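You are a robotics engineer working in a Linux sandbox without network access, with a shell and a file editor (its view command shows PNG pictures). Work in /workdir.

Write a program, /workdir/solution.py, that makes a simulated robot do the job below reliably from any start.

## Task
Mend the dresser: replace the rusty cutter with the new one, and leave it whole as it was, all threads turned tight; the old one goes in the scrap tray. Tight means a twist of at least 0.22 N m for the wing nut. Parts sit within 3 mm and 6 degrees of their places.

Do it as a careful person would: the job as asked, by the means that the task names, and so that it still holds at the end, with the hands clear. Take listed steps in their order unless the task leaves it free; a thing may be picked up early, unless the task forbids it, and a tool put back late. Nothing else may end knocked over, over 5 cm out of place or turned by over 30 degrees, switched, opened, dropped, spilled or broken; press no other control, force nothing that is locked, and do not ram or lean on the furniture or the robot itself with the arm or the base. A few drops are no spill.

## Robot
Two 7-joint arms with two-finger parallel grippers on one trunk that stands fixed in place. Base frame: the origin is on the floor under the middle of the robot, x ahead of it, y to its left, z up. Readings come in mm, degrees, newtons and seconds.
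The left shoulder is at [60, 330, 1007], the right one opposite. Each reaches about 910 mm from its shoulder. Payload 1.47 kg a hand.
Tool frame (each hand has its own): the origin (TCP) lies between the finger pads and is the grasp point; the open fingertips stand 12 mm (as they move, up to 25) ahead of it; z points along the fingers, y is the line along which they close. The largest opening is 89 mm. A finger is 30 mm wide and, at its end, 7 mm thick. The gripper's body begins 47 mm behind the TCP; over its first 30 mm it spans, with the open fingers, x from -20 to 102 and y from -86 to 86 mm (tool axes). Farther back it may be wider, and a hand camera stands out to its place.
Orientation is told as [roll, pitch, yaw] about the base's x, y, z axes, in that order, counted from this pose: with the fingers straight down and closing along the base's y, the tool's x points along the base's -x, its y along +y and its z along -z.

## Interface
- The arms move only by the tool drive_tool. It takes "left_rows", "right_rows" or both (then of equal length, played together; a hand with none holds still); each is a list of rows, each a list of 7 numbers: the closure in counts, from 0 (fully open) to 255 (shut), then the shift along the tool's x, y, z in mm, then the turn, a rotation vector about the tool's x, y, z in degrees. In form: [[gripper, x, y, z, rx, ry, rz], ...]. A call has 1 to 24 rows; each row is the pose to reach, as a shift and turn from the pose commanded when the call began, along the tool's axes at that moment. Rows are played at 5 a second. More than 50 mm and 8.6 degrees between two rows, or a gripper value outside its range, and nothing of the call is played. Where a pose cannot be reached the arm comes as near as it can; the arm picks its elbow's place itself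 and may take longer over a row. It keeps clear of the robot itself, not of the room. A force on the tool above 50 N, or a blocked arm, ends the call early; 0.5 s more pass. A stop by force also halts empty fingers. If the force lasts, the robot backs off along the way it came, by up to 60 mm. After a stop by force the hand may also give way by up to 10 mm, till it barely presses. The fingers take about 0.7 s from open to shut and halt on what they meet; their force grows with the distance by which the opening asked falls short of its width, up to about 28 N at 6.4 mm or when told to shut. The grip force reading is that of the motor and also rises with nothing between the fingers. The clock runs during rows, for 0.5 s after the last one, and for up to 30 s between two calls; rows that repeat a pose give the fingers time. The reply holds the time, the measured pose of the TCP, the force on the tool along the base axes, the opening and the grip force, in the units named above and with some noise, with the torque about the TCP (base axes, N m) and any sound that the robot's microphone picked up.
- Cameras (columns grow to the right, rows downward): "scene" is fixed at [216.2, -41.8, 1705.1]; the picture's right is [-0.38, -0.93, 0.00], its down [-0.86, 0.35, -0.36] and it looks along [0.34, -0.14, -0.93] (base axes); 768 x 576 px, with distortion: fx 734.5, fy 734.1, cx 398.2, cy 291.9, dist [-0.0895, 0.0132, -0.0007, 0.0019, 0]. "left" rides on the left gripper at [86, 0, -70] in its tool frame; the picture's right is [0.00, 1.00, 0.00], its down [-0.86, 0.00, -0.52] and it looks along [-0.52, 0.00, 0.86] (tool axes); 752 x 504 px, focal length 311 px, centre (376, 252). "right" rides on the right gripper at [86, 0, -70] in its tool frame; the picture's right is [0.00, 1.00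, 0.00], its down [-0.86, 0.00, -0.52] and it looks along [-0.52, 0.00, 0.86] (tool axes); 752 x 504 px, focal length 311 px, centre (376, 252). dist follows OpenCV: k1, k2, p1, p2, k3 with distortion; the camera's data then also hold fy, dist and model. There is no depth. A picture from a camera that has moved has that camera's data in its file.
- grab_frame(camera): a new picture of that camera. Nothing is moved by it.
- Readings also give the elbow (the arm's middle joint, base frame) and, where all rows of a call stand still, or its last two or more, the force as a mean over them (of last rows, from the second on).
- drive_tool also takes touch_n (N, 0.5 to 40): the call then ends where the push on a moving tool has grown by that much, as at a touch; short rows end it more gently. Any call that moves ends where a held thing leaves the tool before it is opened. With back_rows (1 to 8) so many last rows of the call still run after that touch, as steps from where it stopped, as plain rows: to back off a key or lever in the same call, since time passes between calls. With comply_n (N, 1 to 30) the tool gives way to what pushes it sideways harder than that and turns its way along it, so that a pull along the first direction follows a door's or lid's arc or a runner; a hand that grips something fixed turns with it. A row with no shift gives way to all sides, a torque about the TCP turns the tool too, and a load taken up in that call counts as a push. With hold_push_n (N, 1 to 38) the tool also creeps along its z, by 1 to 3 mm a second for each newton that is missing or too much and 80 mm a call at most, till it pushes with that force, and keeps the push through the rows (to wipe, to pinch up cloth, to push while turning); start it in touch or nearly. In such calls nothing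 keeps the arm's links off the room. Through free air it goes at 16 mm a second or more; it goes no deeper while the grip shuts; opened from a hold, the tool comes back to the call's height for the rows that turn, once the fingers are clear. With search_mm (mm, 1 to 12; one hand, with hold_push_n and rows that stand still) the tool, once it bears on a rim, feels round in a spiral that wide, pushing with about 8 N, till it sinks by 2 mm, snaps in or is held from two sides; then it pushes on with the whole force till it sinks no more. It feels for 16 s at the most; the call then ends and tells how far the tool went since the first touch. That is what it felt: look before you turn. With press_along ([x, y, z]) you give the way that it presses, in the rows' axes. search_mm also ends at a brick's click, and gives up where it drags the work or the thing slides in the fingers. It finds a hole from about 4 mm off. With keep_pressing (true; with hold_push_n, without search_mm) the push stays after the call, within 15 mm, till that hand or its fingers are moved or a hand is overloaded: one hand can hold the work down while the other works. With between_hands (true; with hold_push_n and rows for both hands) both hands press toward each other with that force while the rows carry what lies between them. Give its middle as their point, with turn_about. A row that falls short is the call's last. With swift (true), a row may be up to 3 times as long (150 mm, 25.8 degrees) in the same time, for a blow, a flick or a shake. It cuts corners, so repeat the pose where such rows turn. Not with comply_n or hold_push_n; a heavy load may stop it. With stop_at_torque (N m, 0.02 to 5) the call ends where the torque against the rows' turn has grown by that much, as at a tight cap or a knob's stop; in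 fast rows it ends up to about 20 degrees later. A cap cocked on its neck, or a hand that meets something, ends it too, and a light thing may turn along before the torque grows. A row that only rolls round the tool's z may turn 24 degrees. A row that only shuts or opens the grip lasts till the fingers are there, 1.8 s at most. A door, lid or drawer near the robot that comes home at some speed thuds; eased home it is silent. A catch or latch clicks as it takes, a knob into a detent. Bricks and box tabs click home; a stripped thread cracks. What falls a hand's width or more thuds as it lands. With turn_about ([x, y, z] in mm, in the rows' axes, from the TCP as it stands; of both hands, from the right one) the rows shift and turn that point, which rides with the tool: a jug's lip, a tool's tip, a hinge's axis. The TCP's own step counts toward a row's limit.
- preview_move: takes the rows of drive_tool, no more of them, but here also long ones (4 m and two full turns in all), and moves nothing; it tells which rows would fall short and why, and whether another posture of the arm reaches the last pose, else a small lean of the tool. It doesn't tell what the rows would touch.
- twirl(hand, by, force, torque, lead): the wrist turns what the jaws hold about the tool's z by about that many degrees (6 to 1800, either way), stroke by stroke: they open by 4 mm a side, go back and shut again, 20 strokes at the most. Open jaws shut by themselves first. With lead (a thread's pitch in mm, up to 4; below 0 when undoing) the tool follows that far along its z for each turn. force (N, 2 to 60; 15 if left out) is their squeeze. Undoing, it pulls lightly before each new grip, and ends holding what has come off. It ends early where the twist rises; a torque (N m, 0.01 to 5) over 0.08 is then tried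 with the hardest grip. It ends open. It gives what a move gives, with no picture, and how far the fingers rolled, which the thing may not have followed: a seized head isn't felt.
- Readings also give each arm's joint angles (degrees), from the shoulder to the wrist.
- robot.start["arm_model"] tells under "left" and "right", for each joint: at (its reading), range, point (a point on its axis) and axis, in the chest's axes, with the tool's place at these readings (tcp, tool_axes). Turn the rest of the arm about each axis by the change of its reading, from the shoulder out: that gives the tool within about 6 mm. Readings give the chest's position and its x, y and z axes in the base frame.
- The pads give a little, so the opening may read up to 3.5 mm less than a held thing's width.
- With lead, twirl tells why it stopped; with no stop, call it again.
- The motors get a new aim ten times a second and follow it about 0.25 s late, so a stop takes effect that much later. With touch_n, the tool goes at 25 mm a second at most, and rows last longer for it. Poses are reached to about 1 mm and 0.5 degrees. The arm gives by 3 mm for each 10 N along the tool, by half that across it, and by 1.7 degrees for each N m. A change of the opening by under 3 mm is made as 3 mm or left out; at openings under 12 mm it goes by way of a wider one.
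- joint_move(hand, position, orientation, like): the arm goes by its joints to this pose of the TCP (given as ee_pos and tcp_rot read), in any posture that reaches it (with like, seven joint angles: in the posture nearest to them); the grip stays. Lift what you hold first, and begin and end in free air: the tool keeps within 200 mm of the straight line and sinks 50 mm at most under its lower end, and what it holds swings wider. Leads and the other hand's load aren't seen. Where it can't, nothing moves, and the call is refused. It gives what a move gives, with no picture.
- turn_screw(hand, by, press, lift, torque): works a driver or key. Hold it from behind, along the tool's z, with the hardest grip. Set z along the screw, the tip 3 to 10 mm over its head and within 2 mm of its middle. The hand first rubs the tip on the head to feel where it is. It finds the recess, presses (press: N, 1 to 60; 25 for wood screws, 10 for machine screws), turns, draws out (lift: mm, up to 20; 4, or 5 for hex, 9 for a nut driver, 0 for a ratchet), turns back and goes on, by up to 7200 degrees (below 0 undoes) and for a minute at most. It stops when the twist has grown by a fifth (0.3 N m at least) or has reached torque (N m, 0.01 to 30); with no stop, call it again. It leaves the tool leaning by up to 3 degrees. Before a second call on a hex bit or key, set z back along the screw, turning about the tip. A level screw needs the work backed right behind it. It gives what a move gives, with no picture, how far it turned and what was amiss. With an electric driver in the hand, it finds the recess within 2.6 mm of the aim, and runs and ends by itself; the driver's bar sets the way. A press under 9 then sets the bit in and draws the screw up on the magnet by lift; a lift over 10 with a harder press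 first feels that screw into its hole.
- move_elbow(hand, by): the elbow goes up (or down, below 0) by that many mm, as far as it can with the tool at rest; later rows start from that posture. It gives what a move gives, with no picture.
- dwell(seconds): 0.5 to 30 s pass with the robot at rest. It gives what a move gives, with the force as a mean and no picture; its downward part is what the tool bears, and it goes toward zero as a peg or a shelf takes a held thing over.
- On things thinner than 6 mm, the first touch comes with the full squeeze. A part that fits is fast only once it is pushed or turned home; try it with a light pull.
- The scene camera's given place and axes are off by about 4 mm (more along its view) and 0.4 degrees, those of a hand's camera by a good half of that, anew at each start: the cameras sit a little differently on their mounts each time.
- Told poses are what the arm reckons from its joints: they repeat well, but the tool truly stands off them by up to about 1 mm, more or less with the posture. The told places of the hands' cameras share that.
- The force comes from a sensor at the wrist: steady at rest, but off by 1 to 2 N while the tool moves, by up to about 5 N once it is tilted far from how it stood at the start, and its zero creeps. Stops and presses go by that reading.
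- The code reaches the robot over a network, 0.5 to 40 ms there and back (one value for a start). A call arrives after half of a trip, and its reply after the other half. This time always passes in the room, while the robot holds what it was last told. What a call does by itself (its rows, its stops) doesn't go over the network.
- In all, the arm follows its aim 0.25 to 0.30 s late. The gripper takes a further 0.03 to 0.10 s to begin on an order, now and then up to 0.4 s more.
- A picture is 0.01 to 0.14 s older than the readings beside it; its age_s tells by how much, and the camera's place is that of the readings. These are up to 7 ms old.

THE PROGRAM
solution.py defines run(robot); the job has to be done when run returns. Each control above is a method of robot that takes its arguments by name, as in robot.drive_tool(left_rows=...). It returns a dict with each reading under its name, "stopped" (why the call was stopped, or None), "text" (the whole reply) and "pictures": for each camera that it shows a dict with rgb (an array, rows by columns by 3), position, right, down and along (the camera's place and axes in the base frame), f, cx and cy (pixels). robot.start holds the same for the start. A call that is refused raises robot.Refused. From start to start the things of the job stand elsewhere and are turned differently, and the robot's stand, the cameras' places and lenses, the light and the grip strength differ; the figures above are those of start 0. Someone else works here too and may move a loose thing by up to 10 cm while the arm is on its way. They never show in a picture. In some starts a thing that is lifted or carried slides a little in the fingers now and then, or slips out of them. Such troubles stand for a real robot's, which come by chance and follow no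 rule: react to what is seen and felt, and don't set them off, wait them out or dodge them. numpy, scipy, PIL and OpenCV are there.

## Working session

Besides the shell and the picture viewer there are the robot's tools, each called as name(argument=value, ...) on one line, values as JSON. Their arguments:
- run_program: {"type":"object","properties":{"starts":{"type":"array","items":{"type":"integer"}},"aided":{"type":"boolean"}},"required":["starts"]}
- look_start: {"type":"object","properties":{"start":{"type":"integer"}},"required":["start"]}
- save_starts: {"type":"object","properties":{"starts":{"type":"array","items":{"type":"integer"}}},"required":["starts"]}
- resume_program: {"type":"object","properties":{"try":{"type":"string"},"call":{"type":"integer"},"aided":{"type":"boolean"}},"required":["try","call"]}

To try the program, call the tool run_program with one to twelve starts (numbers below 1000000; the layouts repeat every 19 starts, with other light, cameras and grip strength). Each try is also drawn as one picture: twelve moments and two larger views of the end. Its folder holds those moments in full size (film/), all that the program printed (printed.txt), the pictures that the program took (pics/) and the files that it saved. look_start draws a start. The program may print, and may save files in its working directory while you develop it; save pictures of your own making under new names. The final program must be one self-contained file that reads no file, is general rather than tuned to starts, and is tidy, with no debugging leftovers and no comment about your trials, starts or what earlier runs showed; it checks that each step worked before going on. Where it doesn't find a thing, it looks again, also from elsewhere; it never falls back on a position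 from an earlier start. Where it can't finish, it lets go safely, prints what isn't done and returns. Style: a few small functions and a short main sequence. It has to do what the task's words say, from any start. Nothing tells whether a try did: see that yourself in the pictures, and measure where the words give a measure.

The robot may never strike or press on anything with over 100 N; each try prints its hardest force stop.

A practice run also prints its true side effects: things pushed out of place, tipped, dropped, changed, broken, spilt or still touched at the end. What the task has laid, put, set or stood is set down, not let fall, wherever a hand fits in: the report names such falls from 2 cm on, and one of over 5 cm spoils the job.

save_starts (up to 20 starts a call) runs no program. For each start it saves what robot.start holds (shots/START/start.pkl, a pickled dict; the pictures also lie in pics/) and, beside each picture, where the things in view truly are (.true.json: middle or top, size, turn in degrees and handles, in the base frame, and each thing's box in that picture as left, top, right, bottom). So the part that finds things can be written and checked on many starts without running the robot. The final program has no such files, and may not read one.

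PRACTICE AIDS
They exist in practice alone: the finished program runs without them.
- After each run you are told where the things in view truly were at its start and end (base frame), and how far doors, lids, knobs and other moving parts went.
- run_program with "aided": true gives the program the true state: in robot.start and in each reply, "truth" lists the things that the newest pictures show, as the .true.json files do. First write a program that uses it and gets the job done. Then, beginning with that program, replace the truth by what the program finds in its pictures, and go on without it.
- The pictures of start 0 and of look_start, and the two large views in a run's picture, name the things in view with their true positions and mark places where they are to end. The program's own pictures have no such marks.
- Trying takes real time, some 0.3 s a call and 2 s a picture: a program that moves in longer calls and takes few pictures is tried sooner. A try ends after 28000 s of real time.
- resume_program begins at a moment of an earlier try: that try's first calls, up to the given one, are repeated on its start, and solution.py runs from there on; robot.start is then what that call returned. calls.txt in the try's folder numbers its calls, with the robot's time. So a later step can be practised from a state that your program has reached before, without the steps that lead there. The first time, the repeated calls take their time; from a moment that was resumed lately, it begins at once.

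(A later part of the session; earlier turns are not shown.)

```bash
        for shape, pose in [self.fingers, *others]:
            for body in shape.bodies:
                cv2.fillConvexPoly(mask, cv2.convexHull(self.pixels(put(pose, body)).clip(-9e3, 9e3).astype(np.int32)), 0)
        return cv2.erode(mask, np.ones((7, 7), np.uint8))


def blobs(mask, size):
    """The pixels at which the mask has patches of about that size, the clearest first."""
    blob = cv2.GaussianBlur(mask, (0, 0), size / 3) - cv2.GaussianBlur(mask, (0, 0), size / 1.5)
    rows, columns = np.nonzero((blob >= ndimage.maximum_filter(blob, int(size))) & (blob > .02))
    return np.c_[columns, rows][np.argsort(-blob[rows, columns])]


def scan(view, shape, pose, others=(), colour=None, shifts=np.zeros((1, 3))):
    """The score and pose of the shift at which a thing's edges and colour match the view best."""
    points, pixels, normals = view.outline(shape, pose, others)
    if len(points) < 30:
        return -1., pose
    some, middle = np.linspace(0, len(points) - 1, 150).astype(int), points.mean(0)
    moves = (view.pixels(middle + shifts) - view.pixels(middle))[:, None]
    score = (sample(view.lines, pixels[some] + moves) * doubled(normals[some])).sum(2).mean(1)
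    inner = put(pose, shape.inner)
    inner = inner[view.shows(inner, others)]
    if colour:
        score += .5 * (sample(view.colour(colour), view.pixels(inner) + moves).mean(1) if len(inner) else 0) - .5
    return score.max(), frame(shifts[score.argmax()]) @ pose


def fit(view, shape, pose, others, give, axes=np.eye(4)):
    """Shift and turn a thing till its edges lie on the view's; give is its leeway along and about the axes."""
    pivot = axes.copy()
    pivot[:3, 3] = put(pose, shape.middle)
    firmness, change, now = (np.array(give) + 1e-6) ** -2., np.zeros(6), pose
    for width in np.r_[np.geomspace(2.5, .9, 8), .9, .9]:
        points, pixels, normals = view.outline(shape, now, others)
        if len(points) < 30:
            break
        offsets = np.linspace(-2.5, 2.5, 21) * width
        edge = sample(view.edges, pixels[:, None] + offsets[:, None] * normals[:, None]) * doubled(normals)[:, None]
        pull = edge.sum(2).clip(min=0) ** 1.5 * np.exp(-(offsets / width) ** 2) + 1e-12
        miss, strength = pull @ offsets / pull.sum(1), pull.max(1) ** (2 / 3)
        weight = strength / (strength + .05 ** 2) / (width ** 2 + 4 * miss ** 2)
        slope = np.stack([((view.pixels(points + d / 10) - pixels) * normals).sum(1) * 10 for d in np.eye(3)], 1)
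        rows = np.hstack([slope @ axes[:3, :3], np.radians(np.cross(points - pivot[:3, 3], slope)) @ axes[:3, :3]])
        change += np.linalg.solve(rows.T * weight @ rows + np.diag(firmness), rows.T @ (weight * miss) - firmness * change)
        now = pivot @ motion(change) @ inv(pivot) @ pose
    return now


def match(view, part, guesses, shifts, others, give=(5, 5, 0, 0, 0, 10), axes=np.eye(4)):
    """The score and pose of the part's best match near any of the guessed poses."""
    rough = sorted((scan(view, part.shape, pose, others, part.colour, shifts) for pose in guesses), key=lambda m: -m[0])
    fine = [fit(view, part.shape, pose, others, give, axes) for _, pose in rough[:3]]
    return max((scan(view, part.shape, pose, others, part.colour) for pose in fine), key=lambda m: m[0])


def guess_dresser(views):
    """The score and pose at which a gold nut sits on the end of a long red body in all views."""
    body = [(x, y, 0) for x in (-48, -32, -26, 12) for y in (-10, 10)] + [(x, y, -13) for x in range(-195, -55, 10) for y in (-7, 7)]
    beside = [(x, y, -13) for x in range(-190, 10, 25) for y in (-36, 36)] + [(-220, 0, -13), (40, 0, 0)]
    nut = [(0, -6.5, 10), (0, 6.5, 10), (16, 0, 18), (-16, 0, 18)]
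    turns, found = np.arange(0, 360, 3), [(0, None)]
    tests = [(np.array([put(frame(yaw=turn), points) for turn in turns]), colour, weight)
             for points, colour, weight in ((body, "red", 1), (beside, "red", -1), (nut, "gold", .4))]
    for view in views:
        for pixel in blobs(view.colour("gold"), 30)[:10]:
            places = np.array([view.on_level(pixel, view.tool[2, 3] - depth) - [0, 0, 9] for depth in range(60, 450, 6)])
            score = sum(weight * sample(other.colour(colour), other.pixels(places[:, None, None] + points)).mean(2)
                        for other in views for points, colour, weight in tests) / len(views)
            place, turn = np.unravel_index(score.argmax(), score.shape)
            found.append((score.max(), frame(places[place], turns[turn])))
    return max(found, key=lambda m: m[0])


def calibrate(views, pose, height_give):
    """The dresser's pose that suits the views, with those that show it; sets the camera's mount to suit them too."""
    marks, mount = np.vstack([WHOLE.bodies[0], [(-20, 0, 20), (20, 0, 20)]]), views[0].mount
    places = [fit(view, WHOLE, scan(view, WHOLE, pose, shifts=grid(24, 1))[1], (), [9, 9, 9, 1, 1, 5]) for view in views]
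    seen = {view: view.pixels(put(place, marks)) for view, place in zip(views, places) if scan(view, WHOLE, place)[0] > .45}

    def misses(x):
        mount[:] = x[4:]
        return np.concatenate([(view.pixels(put(frame(x[:3], x[3]), marks)) - pixels).ravel() for view, pixels in seen.items()]
                              + [x[4:] / [2.5, 2.5, 3, .25, .25, .25], [(x[2] - pose[2, 3]) / height_give]])

    best = least_squares(misses, np.r_[pose[:3, 3], yaw_of(pose), np.zeros(6)], loss="soft_l1", f_scale=2).x
    mount[:] = best[4:]
    return frame(best[:3], best[3]), list(seen)


class Chart:
    """The bench round a point: how far each place is from anything that is not bare wood, and from anything bulky."""
    CELL, SPAN = 3, 110

    def __init__(self, views, centre):
        self.centre = centre
        cells = centre + self.CELL * grid(self.SPAN, 1).reshape(2 * self.SPAN + 1, -1, 3)
        near = norm(cells - centre, axis=2) < 150
        views[0].wood[:] = np.median(np.vstack([sample(view.tint, view.pixels(cells))[near] for view in views]), 0)
        wood = np.max([sample(view.colour("wood") * view.uncovered(), view.pixels(cells)) for view in views], 0)
        patches, _ = ndimage.label(ndimage.binary_opening(ndimage.median_filter(wood, 5) > .5, iterations=2))
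        bare = patches == np.bincount(patches[near & (patches > 0)], minlength=1).argmax()
        bulky = ndimage.grey_opening(~bare, size=(45, 45), mode="constant")
        self.bare, self.open = (self.CELL * (ndimage.distance_transform_edt(free) - ndimage.distance_transform_edt(~free))
                                for free in (bare, ~bulky))

    def room(self, layer, points):
        cells = (np.atleast_2d(points) - self.centre)[:, :2] / self.CELL + self.SPAN
        return ndimage.map_coordinates(layer, cells.T, order=1, cval=-99)


# ---------------------------------------------------------------- moving

def posture(tool):
    """Joint angles near which the right arm reaches that pose with its elbow up and inward."""
    x, y = tool[:2, 3] - (60, -330)
    far, bearing = np.hypot(x, y) - 500, np.degrees(np.arctan2(y, x))
    return [bearing - 112 - .27 * far, -45 - .05 * far, 99 + .22 * far, 103 - .245 * far, 40., 71.,
            wrap(155 + bearing + .05 * far - yaw_of(tool))]


def reachable(tool):
    return abs(posture(tool)[6]) < 158 and 230 < norm(tool[:2, 3] - (60, -330)) < 705


class Hand:
    """One arm. aim is the pose that it was last told; part is what it holds."""

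    def __init__(self, robot, side):
        self.robot, self.side, self.reply = robot, side, robot.start
        self.aim, self.closure, self.part = self.tool, 0, None
        self.mount, self.wood = np.zeros(6), np.float32([.15, -.2])

    def reading(self, name):
        return self.reply[f"{self.side}_{name}"]

    @property
    def tool(self):
        return frame(self.reading("ee_pos"), *self.reading("tcp_rot")[::-1]) @ DOWN

    def look(self):
        self.reply = self.robot.grab_frame(camera=self.side)
        return View(self.reply["pictures"][self.side], self.tool, self.reading("opening"), self.mount, self.wood)

    def check(self, may_stop=False):
        """Whether the last call was stopped; an unlooked-for stop or a lost part is a setback."""
        stopped = self.reply["stopped"]
        if self.part and (self.reading("opening") < 5 or "left the tool" in (stopped or "")):
            raise Setback(f"the {self.part.name} slipped from the fingers")
        if stopped and not may_stop:
            raise Setback(stopped)
        return bool(stopped)

    def drive(self, move, steps, rests=0, **how):
        """Shift and turn along the tool's axes; tells whether a touch or a twist ended the move early."""
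        move = np.array(move, float)
        rows = [[self.closure, *map(float, move * min(n / steps, 1))] for n in range(1, steps + rests + 1)]
        self.reply = self.robot.drive_tool(**{f"{self.side}_rows": rows}, **how)
        if "hold_push_n" in how:
            self.aim = self.tool
        else:
            share = between(self.aim, self.tool) @ move / (move @ move + 1e-9) if self.reply["stopped"] else 1
            self.aim = self.aim @ motion(share * move)
        return self.check(may_stop=bool(how))

    def line(self, goal, pace, **how):
        """Go straight to the goal, by pace mm a row; tells whether a touch ended the move early."""
        while True:
            move = between(self.aim, goal)
            steps = int(max(norm(move[:3]) / pace, norm(move[3:]) / 6)) + 1
            stopped = self.drive(move * min(24 / steps, 1), min(steps, 24), **how)
            if stopped or steps <= 24:
                return stopped

    def roll(self, by, rise=0., pace=22, **how):
        return self.drive([0, 0, -rise, 0, 0, -by], int(np.ceil(abs(by) / pace)), **how)

    def travel(self, goal):
        orientation = Rotation.from_matrix((goal @ DOWN)[:3, :3]).as_euler("xyz", degrees=True)
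        self.reply = self.robot.joint_move(hand=self.side, position=goal[:3, 3].tolist(), orientation=orientation.tolist(),
                                           like=[float(angle) for angle in posture(goal)])
        self.aim = self.tool if self.reply["stopped"] else goal
        self.check()

    def jaws(self, opening):
        closure = float(np.clip(255 * (1 - opening / 88.8), 0, 255))
        if closure != self.closure:
            self.closure, self.part = closure, None
            self.drive(np.zeros(6), 1, rests=1)


# ---------------------------------------------------------------- the job

LOOKOUTS = [[(440, -230, 20), (520, -300, 90), (520, -60, 270)], [(400, -60, 20), (560, -130, 90), (500, 60, 290)],
            [(380, -350, 20), (560, -380, 100), (600, -200, 260)]]
LOOKOUT_HEIGHT, HOVER = 1090, 135
TIGHT = .36


class Job:
    def __init__(self, robot):
        self.robot, self.hand = robot, Hand(robot, "right")
        self.dresser = self.level = self.chart = self.grasp = None
        self.at = {}

    def others(self, *but):
        """All that is known to stand about or to be held, as (shape, pose) pairs."""
        places = {**self.at, self.hand.part: self.hand.aim @ self.grasp} if self.hand.part else self.at
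        return [(BODY, self.dresser)] + [(part.walls or part.shape, pose) for part, pose in places.items()
                                         if pose is not None and part not in but]

    def seat(self, part):
        return self.dresser @ frame(part.seat)

    def on_stud(self, part):
        pose = self.at[part]
        return pose is not None and norm(put(inv(self.dresser) @ pose, [-part.seat[0], 0, 0])[:2]) < 3

    def in_tray(self, point):
        return self.at[TRAY] is not None and np.all(abs(put(inv(self.at[TRAY]), point)[:2]) < (50, 45))

    # ---- finding

    def survey(self):
        """Find the dresser from high up, then feel the bench's height and measure both from close by."""
        hand = self.hand
        Hand(self.robot, "left").line(frame((330, 380, LOOKOUT_HEIGHT + 30)) @ DOWN, 35)
        hand.jaws(89)
        hand.line(frame(np.r_[400, -230, LOOKOUT_HEIGHT + 10] - hand.aim[:3, 3]) @ hand.aim, 35)
        for lookouts in LOOKOUTS:
            views = []
            for x, y, yaw in lookouts:
                hand.travel(frame((x, y, LOOKOUT_HEIGHT), yaw) @ DOWN)
                views.append(hand.look())
            score, pose = guess_dresser(views)
            if score > .7:
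                pose, seen = calibrate(views, pose, 50)
                if len(seen) >= 2:
                    break
        else:
            raise Setback("the dresser is not in sight")
        self.dresser, self.level = pose, pose[2, 3] - STAND
        self.chart = Chart(views, raised(pose, -STAND)[:3, 3])
        self.at = {TRAY: None, NEW: None}
        self.dresser = raised(pose, self.feel_bench() - self.level)
        self.level = self.dresser[2, 3] - STAND
        close = []
        for tool in self.across():
            self.go(tool, 58 + STAND)
            close.append(hand.look())
        self.dresser, seen = calibrate(views + close, self.dresser, .1)
        if not all(view in seen for view in close):
            raise Setback("the dresser's head is not clear from close by")
        self.chart = Chart(views, raised(self.dresser, -STAND)[:3, 3])
        self.at.update({part: self.seat(part) for part in (NUT, PLATE, OLD)})
        for view in views[::-1]:
            self.observe(view, [part for part in (TRAY, NEW) if self.at[part] is None])
        for part in (TRAY, NEW):
            self.locate(part)

    def feel_bench(self):
        """The height at which the shut fingers touch the bare bench."""
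        hand, spot = self.hand, frame(self.free_spot(), yaw_of(self.across()[0])) @ DOWN
        self.go(spot)
        hand.jaws(0)
        hand.line(raised(spot, 55), 15, touch_n=6)
        for _ in range(3):
            if hand.line(spot, 1.5, touch_n=3) and abs(hand.tool[2, 3] - tip_reach(0) - self.level) < 15:
                break
        else:
            raise Setback("the bench is not where it seems")
        level = hand.tool[2, 3] - tip_reach(0)
        self.rise()
        hand.jaws(89)
        return level

    def across(self):
        """The two tool poses at the stud whose fingers close across the dresser; screwing on turns from the first to the second."""
        return sorted((self.dresser @ frame(yaw=yaw) @ DOWN for yaw in (0, 180)), key=lambda tool: posture(tool)[6])

    def detect(self, view, part):
        """The score and pose of the part's best match anywhere in the view."""
        others, height = self.others(part), part.shape.middle[2]
        size = .85 * part.size * view.lens[0, 0] / (view.camera[2, 3] - self.level)
        spots = [view.on_level(pixel, self.level + height) - [0, 0, height]
                 for pixel in blobs(view.colour(part.colour) * view.uncovered(others), size)]
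        spots = [spot + [0, 0, TRAY_FLOOR * self.in_tray(spot)] for spot in spots if self.chart.room(self.chart.open, spot) > 5]
        shifts = grid(.3 * part.size, max(1, part.size / 40))
        found = [match(view, part, [frame(spot, yaw) for yaw in part.turns], shifts, others) for spot in spots[:4]]
        return max([(0, None)] + [m for m in found if self.shown(view, part, m[1])], key=lambda m: m[0])

    def shown(self, view, part, pose):
        return view.shows(put(pose, part.shape.inner), self.others(part)).mean() > .55

    def observe(self, view=None, parts=None):
        """Bring the places of the parts (all loose ones, if none are named) up to date; gives those that were seen."""
        view, seen = view or self.hand.look(), []
        for part in [p for p in self.at if p is TRAY or not self.on_stud(p)] if parts is None else parts:
            pose, score = self.at[part], 0
            if part is self.hand.part:
                continue
            if pose is not None:
                if not self.shown(view, part, pose):
                    continue
                score, pose = match(view, part, [pose @ frame(yaw=yaw) for yaw in (-7.5, 0, 7.5)], grid(5, 1), self.others(part))
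            if score < part.sure:
                self.at[part] = None
                score, pose = self.detect(view, part)
            if score >= part.sure:
                self.at[part] = pose
                seen.append(part)
        return seen

    def locate(self, part):
        """The part's pose; if that is not known, look for it from several sides."""
        first, second = self.across()
        for x, y, side in [(-50, -50, first), (-50, 50, first), (50, -60, second), (-100, 0, second), (-150, -50, first), (50, 60, second)]:
            if self.at[part] is not None:
                break
            tool = frame((-abs(y) if y < 0 else 0, x, 0)) @ side
            self.go(tool, 250)
            self.hand.jaws(89)
            self.observe()
        if self.at[part] is None:
            raise Setback(f"the {part.name} is not in sight")
        return self.at[part]

    # ---- planning

    def free_spot(self):
        """A place on the bare bench beside the dresser, well away from everything, on the robot's side if possible."""
        spots = put(self.dresser @ frame((-60, 0, -STAND)), grid(160, 10))
        room = np.min([shape.distance(put(inv(pose), spots + [0, 0, 5])) for shape, pose in self.others(self.hand.part)], 0)
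        room = np.minimum(room, self.chart.room(self.chart.bare, spots)).clip(max=75)
        return spots[np.argmax(room - .08 * norm(spots - self.dresser[:3, 3], axis=1) - .05 * norm(spots[:, :2], axis=1))]

    def merit(self, tool, opening, part):
        """How well the hand fits in at that pose: below 0 where it would meet something."""
        if not reachable(tool):
            return -99
        points = put(tool, Shape([*gripper(opening), CAMERA_BOX], gap=8).edges[:, 0])
        hard = min(shape.distance(put(inv(pose), points)).min() for shape, pose in self.others(part))
        soft = (self.chart.room(self.chart.open, points) + .25 * (points[:, 2] - self.level)).min()
        return min(hard, soft, 10) - 1 + min(soft, 30) / 30 - abs(posture(tool)[6] - posture(self.hand.aim)[6]) / 300

    def choose_grip(self, part, pose):
        """The tool pose, the opening to come down with, the width between the pads and whether it suits mounting."""
        options = []
        for yaw, width, tips, direct in part.grips:
            yaw += yaw_of(pose if part.shape is not CUTTER else self.dresser)
            tool = frame(pose[:3, 3] + [0, 0, tips + tip_reach(width)], yaw) @ DOWN
            for margin in (8, 3):
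                merit = self.merit(tool, width + 2 * margin, part)
                options.append((merit + (merit > 0) * (10 * direct + margin / 2), (tool, width + 2 * margin, width, direct)))
        return max(options, key=lambda option: option[0])[1]

    # ---- handling

    def rise(self, pace=20):
        height = self.level + HOVER - self.hand.aim[2, 3]
        if height > 6:
            self.hand.line(raised(self.hand.aim, height), pace)

    def go(self, tool, height=HOVER):
        """Travel to that height over a pose, turning the hand at the end that has more room."""
        hand, goal = self.hand, raised(tool, self.level + height - tool[2, 3])
        self.rise()
        here, there = self.chart.room(self.chart.open, [hand.aim[:3, 3], goal[:3, 3]])
        if min(here, there) < 70:
            tight, roomy = (hand.aim, goal) if here < there else (goal, hand.aim)
            hand.travel(frame(roomy[:3, 3] - tight[:3, 3]) @ tight)
        if norm(between(hand.aim, goal)) > .5:
            hand.travel(goal)

    def lower(self, goal):
        """Bring the hand down through free air; a touch that lasts is a setback."""
        for _ in range(3):
            rest = self.hand.reading("wrist_force")
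            if not self.hand.line(goal, 5, touch_n=6):
                return
            if norm(np.subtract(self.hand.reading("wrist_force"), rest)) > 2:
                break
        raise Setback("something is in the hand's way")

    def grip(self, part, width):
        hand = self.hand
        hand.jaws(0)
        if not -4 < hand.reading("opening") - width < 2:
            hand.jaws(width + 16)
            raise Setback(f"the fingers did not close on the {part.name}")
        hand.part, self.grasp, self.at[part] = part, inv(hand.tool) @ self.at[part], None

    def take(self, part):
        """Pick a part up from where it is; tells whether the grip suits mounting."""
        hand = self.hand
        for _ in range(5):
            tool, opening, width, direct = self.choose_grip(part, self.locate(part))
            if self.on_stud(part) or norm(between(raised(tool, hand.aim[2, 3] - tool[2, 3]), hand.aim)) < 12 and part in self.observe():
                break
            self.go(tool)
        else:
            raise Setback(f"the {part.name} does not stay in sight")
        tool, opening, width, direct = self.choose_grip(part, self.at[part])
        self.go(tool)
        hand.jaws(opening)
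        self.lower(tool)
        if not self.on_stud(part):
            before = self.at[part]
            if part not in self.observe(parts=[part]) or norm((self.at[part] - before)[:3, 3]) > 3:
                raise Setback(f"the {part.name} is no longer between the fingers")
        self.grip(part, width)
        self.rise(6)
        return direct

    def set_down(self, spot):
        """Set the held part down there, let go and see where it is."""
        hand, part = self.hand, self.hand.part
        opening = hand.reading("opening") + 12
        tools = [frame(spot, yaw) @ DOWN for yaw in np.arange(0, 360, 15) + yaw_of(self.dresser)]
        tools = [frame(spot - (tool @ self.grasp)[:3, 3]) @ tool for tool in tools]
        tool = max(tools, key=lambda t: self.merit(t, opening, part))
        self.go(tool)
        self.lower(raised(tool, 12))
        for _ in range(3):
            if hand.line(raised(tool, -6), 1.5, touch_n=3) and hand.aim[2, 3] - tool[2, 3] < 7:
                break
        else:
            raise Setback(f"the {part.name} does not come to rest there")
        self.at[part] = tool @ self.grasp
        hand.jaws(opening)
        self.rise()
        self.observe()
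        self.locate(part)

    def comes_free(self):
        """Whether the nut follows a light pull."""
        start = self.hand.tool[2, 3]
        self.hand.drive([0, 0, -3, 0, 0, 0], 2, rests=2)
        free = self.hand.tool[2, 3] - start > 1.5
        self.hand.drive([0, 0, 3, 0, 0, 0], 1)
        return free

    def at_nut(self, tool):
        """Bring the open fingers down on both sides of the nut on the stud."""
        self.go(tool)
        self.hand.jaws(54)
        self.lower(raised(tool, self.at[NUT][2, 3] - tool[2, 3] + 2.5 + tip_reach(17)))

    def unscrew(self):
        hand = self.hand
        self.at_nut(self.across()[1])
        for stroke in range(20):
            hand.jaws(0)
            if not 13 < hand.reading("opening") < 22:
                raise Setback("the fingers did not close on the wing nut")
            hand.roll(180, PITCH / 2)
            self.at[NUT] = raised(self.at[NUT], PITCH / 2)
            if self.at[NUT][2, 3] - self.dresser[2, 3] > THREAD_TOP - 2 and self.comes_free():
                hand.part, self.grasp, self.at[NUT] = NUT, inv(hand.tool) @ self.at[NUT], None
                return self.rise(4)
            hand.jaws(54)
            hand.roll(-180)
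        raise Setback("the wing nut does not come off")

    def lay_aside(self, part):
        if part is NUT and self.on_stud(NUT):
            self.unscrew()
        else:
            self.take(part)
        self.set_down(self.free_spot())

    def scrap(self):
        self.take(OLD)
        for _ in range(4):
            tray = self.locate(TRAY)
            self.go(frame(tray[:3, 3] - self.across()[0][:3, 3]) @ self.across()[0])
            if TRAY in self.observe(parts=[TRAY]) and norm((self.at[TRAY] - tray)[:3, 3]) < 15:
                break
        else:
            raise Setback("the scrap tray does not stay in sight")
        self.set_down(put(self.at[TRAY], [0, 0, TRAY_FLOOR]))
        if not self.in_tray(self.at[OLD][:3, 3]):
            raise Setback("the rusty cutter is not in the tray")

    def sight_held(self):
        """See how the part sits in the fingers."""
        part, view = self.hand.part, self.hand.look()
        pose, pads = view.tool @ self.grasp, view.tool @ frame((0, 0, 20))
        guesses = [pads @ frame(pitch=pitch) @ inv(pads) @ pose @ frame(yaw=yaw)
                   for pitch in (-10, -5, 0, 5, 10) for yaw in ((0,) if part is PLATE else (-7.5, 0, 7.5))]
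        score, pose = match(view, part, guesses, np.outer(range(-9, 10), view.tool[:3, 0]), (), (3, 1, 3, .5, 4, 6), view.tool)
        if score < part.sure:
            raise Setback(f"the {part.name} sits askew in the fingers")
        self.grasp = inv(view.tool) @ pose

    def over_stud(self, part, height):
        """The tool pose that holds the part upright over the stud, with its foot at that height in the dresser's frame."""
        spin = 0 if part is PLATE else yaw_of(self.across()[0]) - yaw_of(self.dresser @ inv(self.grasp))
        return self.dresser @ frame((*part.seat[:2], height), spin) @ inv(self.grasp)

    def thread_on(self, part, depth):
        """Lower the held part over the stud till its foot rests at that height in the dresser's frame."""
        hand = self.hand
        self.go(self.over_stud(part, 0))
        for turn in (0, 1.5, -1.5, 0):
            for _ in range(3):
                hand.line(self.over_stud(part, STUD_TOP + 8), 8)
                self.sight_held()
                if norm(between(hand.aim, self.over_stud(part, STUD_TOP + 8))[:3]) < 4:
                    break
            twist = self.dresser @ frame(yaw=turn) @ inv(self.dresser)
            hand.line(twist @ self.over_stud(part, STUD_TOP + 4), 4)
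            goal = twist @ self.over_stud(part, depth)
            hand.line(raised(goal, -4), 2, touch_n=6)
            if hand.tool[2, 3] - goal[2, 3] > 3:
                hand.drive(np.zeros(6), 4, hold_push_n=8, search_mm=4)
            if hand.tool[2, 3] - goal[2, 3] < 3:
                return
            hand.line(raised(hand.aim, STUD_TOP + 8 - depth + goal[2, 3] - hand.aim[2, 3]), 4)
        raise Setback(f"the {part.name} does not go onto the stud")

    def seated(self, part):
        """Whether a picture from above shows the part within 2 mm and 4 degrees of its place."""
        seat = self.seat(part)
        turns = (0,) if part is PLATE else part.turns
        score, pose = match(self.hand.look(), part, [seat @ frame(yaw=yaw) for yaw in turns], grid(2, 1), self.others(part), (3, 3, 3, 0, 0, 10))
        off = between(seat, pose)
        self.at[part] = pose if score >= part.sure else None
        return score >= part.sure and norm(off[:2]) < 2 and abs(off[2]) < 3 and (part is not PLATE or abs(off[5]) < 4)

    def fetch(self, part):
        if not self.take(part):
            self.set_down(self.free_spot())
            self.fetch(part)

    def mount(self, part):
        self.fetch(part)
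        self.thread_on(part, part.seat[2])
        self.hand.jaws(self.hand.reading("opening") + 14)
        self.rise(10)
        if not self.seated(part):
            raise Setback(f"the {part.name} does not sit in its place")

    def screw_on(self):
        hand = self.hand
        self.fetch(NUT)
        self.thread_on(NUT, THREAD_TOP)
        for _ in range(20):
            if hand.roll(-180, -PITCH / 2, pace=12, stop_at_torque=.15):
                break
            hand.jaws(54)
            hand.roll(180)
            hand.jaws(0)
        for _ in range(16):
            hand.roll(-4, pace=2, rests=4)
            if hand.reading("moment")[2] > TIGHT:
                break
        else:
            raise Setback("the wing nut does not get tight")
        hand.jaws(60)
        self.rise(10)
        if not self.seated(NUT):
            raise Setback("the wing nut is not down on the plate")

    def recover(self):
        """After a setback: set down what is held, and lift the empty hand clear."""
        hand = self.hand
        if self.chart is None:
            return
        if hand.part and hand.reading("opening") < 5:
            hand.part = None
        if hand.part:
            self.rise(6)
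            self.set_down(self.free_spot())
        hand.jaws(max(hand.reading("opening"), 30) + 10 if hand.closure == 255 else hand.reading("opening"))
        self.rise(10)


def persist(job, step):
    """Try a step, again after each setback; tells whether it worked."""
    for attempt in range(7):
        try:
            if attempt:
                job.recover()
            step()
            return True
        except (Setback, job.robot.Refused) as trouble:
            print("Setback:", trouble)
    return False


def run(robot):
    job = Job(robot)
    steps = [("find the dresser, the new cutter and the tray", job.survey),
             ("take the wing nut off", lambda: job.lay_aside(NUT)),
             ("take the side plate off", lambda: job.lay_aside(PLATE)),
             ("put the rusty cutter in the scrap tray", job.scrap),
             ("fit the new cutter", lambda: job.mount(NEW)),
             ("put the side plate back", lambda: job.mount(PLATE)),
             ("screw the wing nut on tight", job.screw_on)]
    for index, (_, step) in enumerate(steps):
        if not persist(job, step):
            persist(job, job.recover)
            print("Not done:", "; ".join(name for name, _ in steps[index:]))
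            return
    print("The dresser is mended.")
E
cat > hooks.py <<'E'


# ===== development hooks
import builtins, pickle, time, functools
np.set_printoptions(suppress=True, linewidth=200, precision=1)
_S = dict(n=0, calls=0, truth={}, t=0, depth=0)
def log(*a):
    with open('log.txt', 'a') as f: builtins.print('%6.1f #%d' % (_S['t'], _S['calls']), ' ' * _S['depth'], *a, file=f)
def print(*a):
    log('PRINT', *a); builtins.print('t=%.0f #%d' % (_S['t'], _S['calls']), *[str(x)[:110] for x in a])
def fmt(x):
    if isinstance(x, Part): return x.name
    if isinstance(x, np.ndarray) and x.shape == (4, 4): return '<%s y%.1f t%.1f>' % (x[:3, 3].round(1), yaw_of(x), np.degrees(np.arccos(min(1, abs(x[2, 2])))))
    if isinstance(x, (list, tuple)): return '(' + ', '.join(fmt(y) for y in x[:8]) + ')'
    if isinstance(x, (float, np.floating)): return '%.2f' % x
    if isinstance(x, (View, Job, Hand, Shape)): return '.'
    return str(x)
def trace(owner, name, enter=True, nargs=9):
    f = owner[name] if isinstance(owner, dict) else getattr(owner, name)
    @functools.wraps(f)
    def g(*a, **k):
        if enter: log('>', name, *[fmt(x) for x in a[:nargs]])
        _S['depth'] += 1
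        try: r = f(*a, **k)
        finally: _S['depth'] -= 1
        if r is not None or not enter: log('<', name, *([] if enter else [fmt(x) for x in a[:nargs]]), '=', fmt(r))
        return r
    if isinstance(owner, dict): owner[name] = g
    else: setattr(owner, name, g)
for n in 'survey feel_bench take set_down unscrew scrap thread_on screw_on recover mount stand_up'.split():
    if hasattr(Job, n): trace(Job, n)
for n in 'free_spot choose_grip comes_free seated detect'.split():
    if hasattr(Job, n): trace(Job, n, False, 3)
trace(globals(), 'match', False, 2); trace(globals(), 'guess_dresser', False, 0); trace(globals(), 'calibrate', False, 0)
_sh = Job.sight_held
def _sh2(self):
    _sh(self); log('grasp', between(DOWN, self.grasp), 'mount', self.hand.mount)
Job.sight_held = _sh2
class Spy:
    def __init__(s, r): s._r = r; s.start = r.start; s.Refused = r.Refused
    def __getattr__(s, name):
        def f(**k):
            r = getattr(s._r, name)(**k); _S['calls'] += 1; _S['t'] = r['time']
            snd = [l for l in r['text'].split('\n') if 'sound' in l or 'heard' in l]
            if name == 'grab_frame':
                _S['n'] += 1; d = dict(r['pictures']['right']); d.update(p=np.array(r['right_ee_pos']), R=(frame((0, 0, 0), *r['right_tcp_rot'][::-1]) @ DOWN)[:3, :3], opening=r['right_opening'], truth=r.get('truth'))
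                j = _S.get('job')
                if j is not None: d['state'] = dict(mount=j.hand.mount.copy(), wood=j.hand.wood.copy(), dresser=j.dresser, level=j.level, at={p.name: v for p, v in j.at.items()}, held=j.hand.part and j.hand.part.name, grasp=j.grasp)
                ok, jpg = cv2.imencode('.png', d.pop('rgb')); d['png'] = jpg
                pickle.dump(d, open('v%02d.pkl' % _S['n'], 'wb'))
                log('PIC', _S['n'], r['right_ee_pos'], r['right_tcp_rot'], ' '.join('%s%s/%s/%s' % (t['name'][:4], t['centre'], t.get('yaw'), t.get('tilt')) for t in r.get('truth') or [] if 'centre' in t and t['name'][:4] in ('wing', 'side', 'rust', 'new ', 'scra')))
            else:
                how = {a: b for a, b in k.items() if a in ('touch_n', 'stop_at_torque', 'search_mm', 'hold_push_n', 'comply_n')}
                log('.', name[:5], how or '', r['right_ee_pos'], r['right_tcp_rot'], 'F', r['right_wrist_force'], 'M', r['right_moment'][2], 'o', r['right_opening'], 'el', int(r['right_elbow'][1]), (r['stopped'] or '')[:150], *snd)
            return r
        return f
_init = Job.__init__
def _init2(self, robot): _init(self, robot); _S['job'] = self
Job.__init__ = _init2
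_run = run
def run(robot):
    t = time.process_time(); _run(Spy(robot)); log('cpu', time.process_time() - t)
E
cat main.py hooks.py > ../solution.py; python3 -c "
import time;t=time.time()
import main;print(time.time()-t)"
```

```text
1.571739912033081
```

run_program(starts=[5], aided=true)

```text
start 5: the program crashed; ended at 5 s after 4 calls; force stops 0; side effects: none; picture: runs/013_start5/film.png
truly, at the start (base frame, mm): new cutter middle [490.0, -354.0, 770.0], turned 25.0 degrees; side plate middle [560.0, -180.0, 828.0], turned -90.0 degrees; wing nut middle [560.0, -198.0, 842.0], turned -90.0 degrees; rusty cutter middle [560.0, -198.0, 814.0], turned -90.0 degrees; scrap tray top [444.0, -192.0, 764.0], turned -80.0 degrees; scrap tray middle [444.0, -192.0, 774.0], turned -80.0 degrees
truly, at the end (base frame, mm): new cutter middle [490.0, -354.0, 770.0], turned 25.0 degrees; side plate middle [560.0, -180.0, 828.0], turned -90.0 degrees; wing nut middle [560.0, -198.0, 842.0], turned -90.0 degrees; rusty cutter middle [560.0, -198.0, 814.0], turned -90.0 degrees; scrap tray top [444.0, -192.0, 764.0], turned -80.0 degrees; scrap tray middle [444.0, -192.0, 774.0], turned -80.0 degrees; leaflet middle [750.0, -192.0, 893.0], turned -94.0 degrees
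Traceback (most recent call last):
  File "solution.py", line 921, in run
    t = time.process_time(); _run(Spy(robot)); log('cpu', time.process_time() - t)
                             ~~~~^^^^^^^^^^^^
  File "solution.py", line 855, in run
    if not persist(job, step):
           ~~~~~~~^^^^^^^^^^^
  File "solution.py", line 838, in persist
    step()
    ~~~~^^
  File "solution.py", line 883, in g
    try: r = f(*a, **k)
             ~^^^^^^^^^
  File "solution.py", line 487, in survey
    views.append(hand.look())
                 ~~~~~~~~~^^
  File "solution.py", line 395, in look
    self.reply = self.robot.grab_frame(camera=self.side)
                 ~~~~~~~~~~~~~~~~~~~~~^^^^^^^^^^^^^^^^^^
  File "solution.py", line 902, in f
    r = getattr(s._r, name)(**k); _S['calls'] += 1; _S['t'] = r['time']
                                                              ~^^^^^^^^
KeyError: 'time'
```

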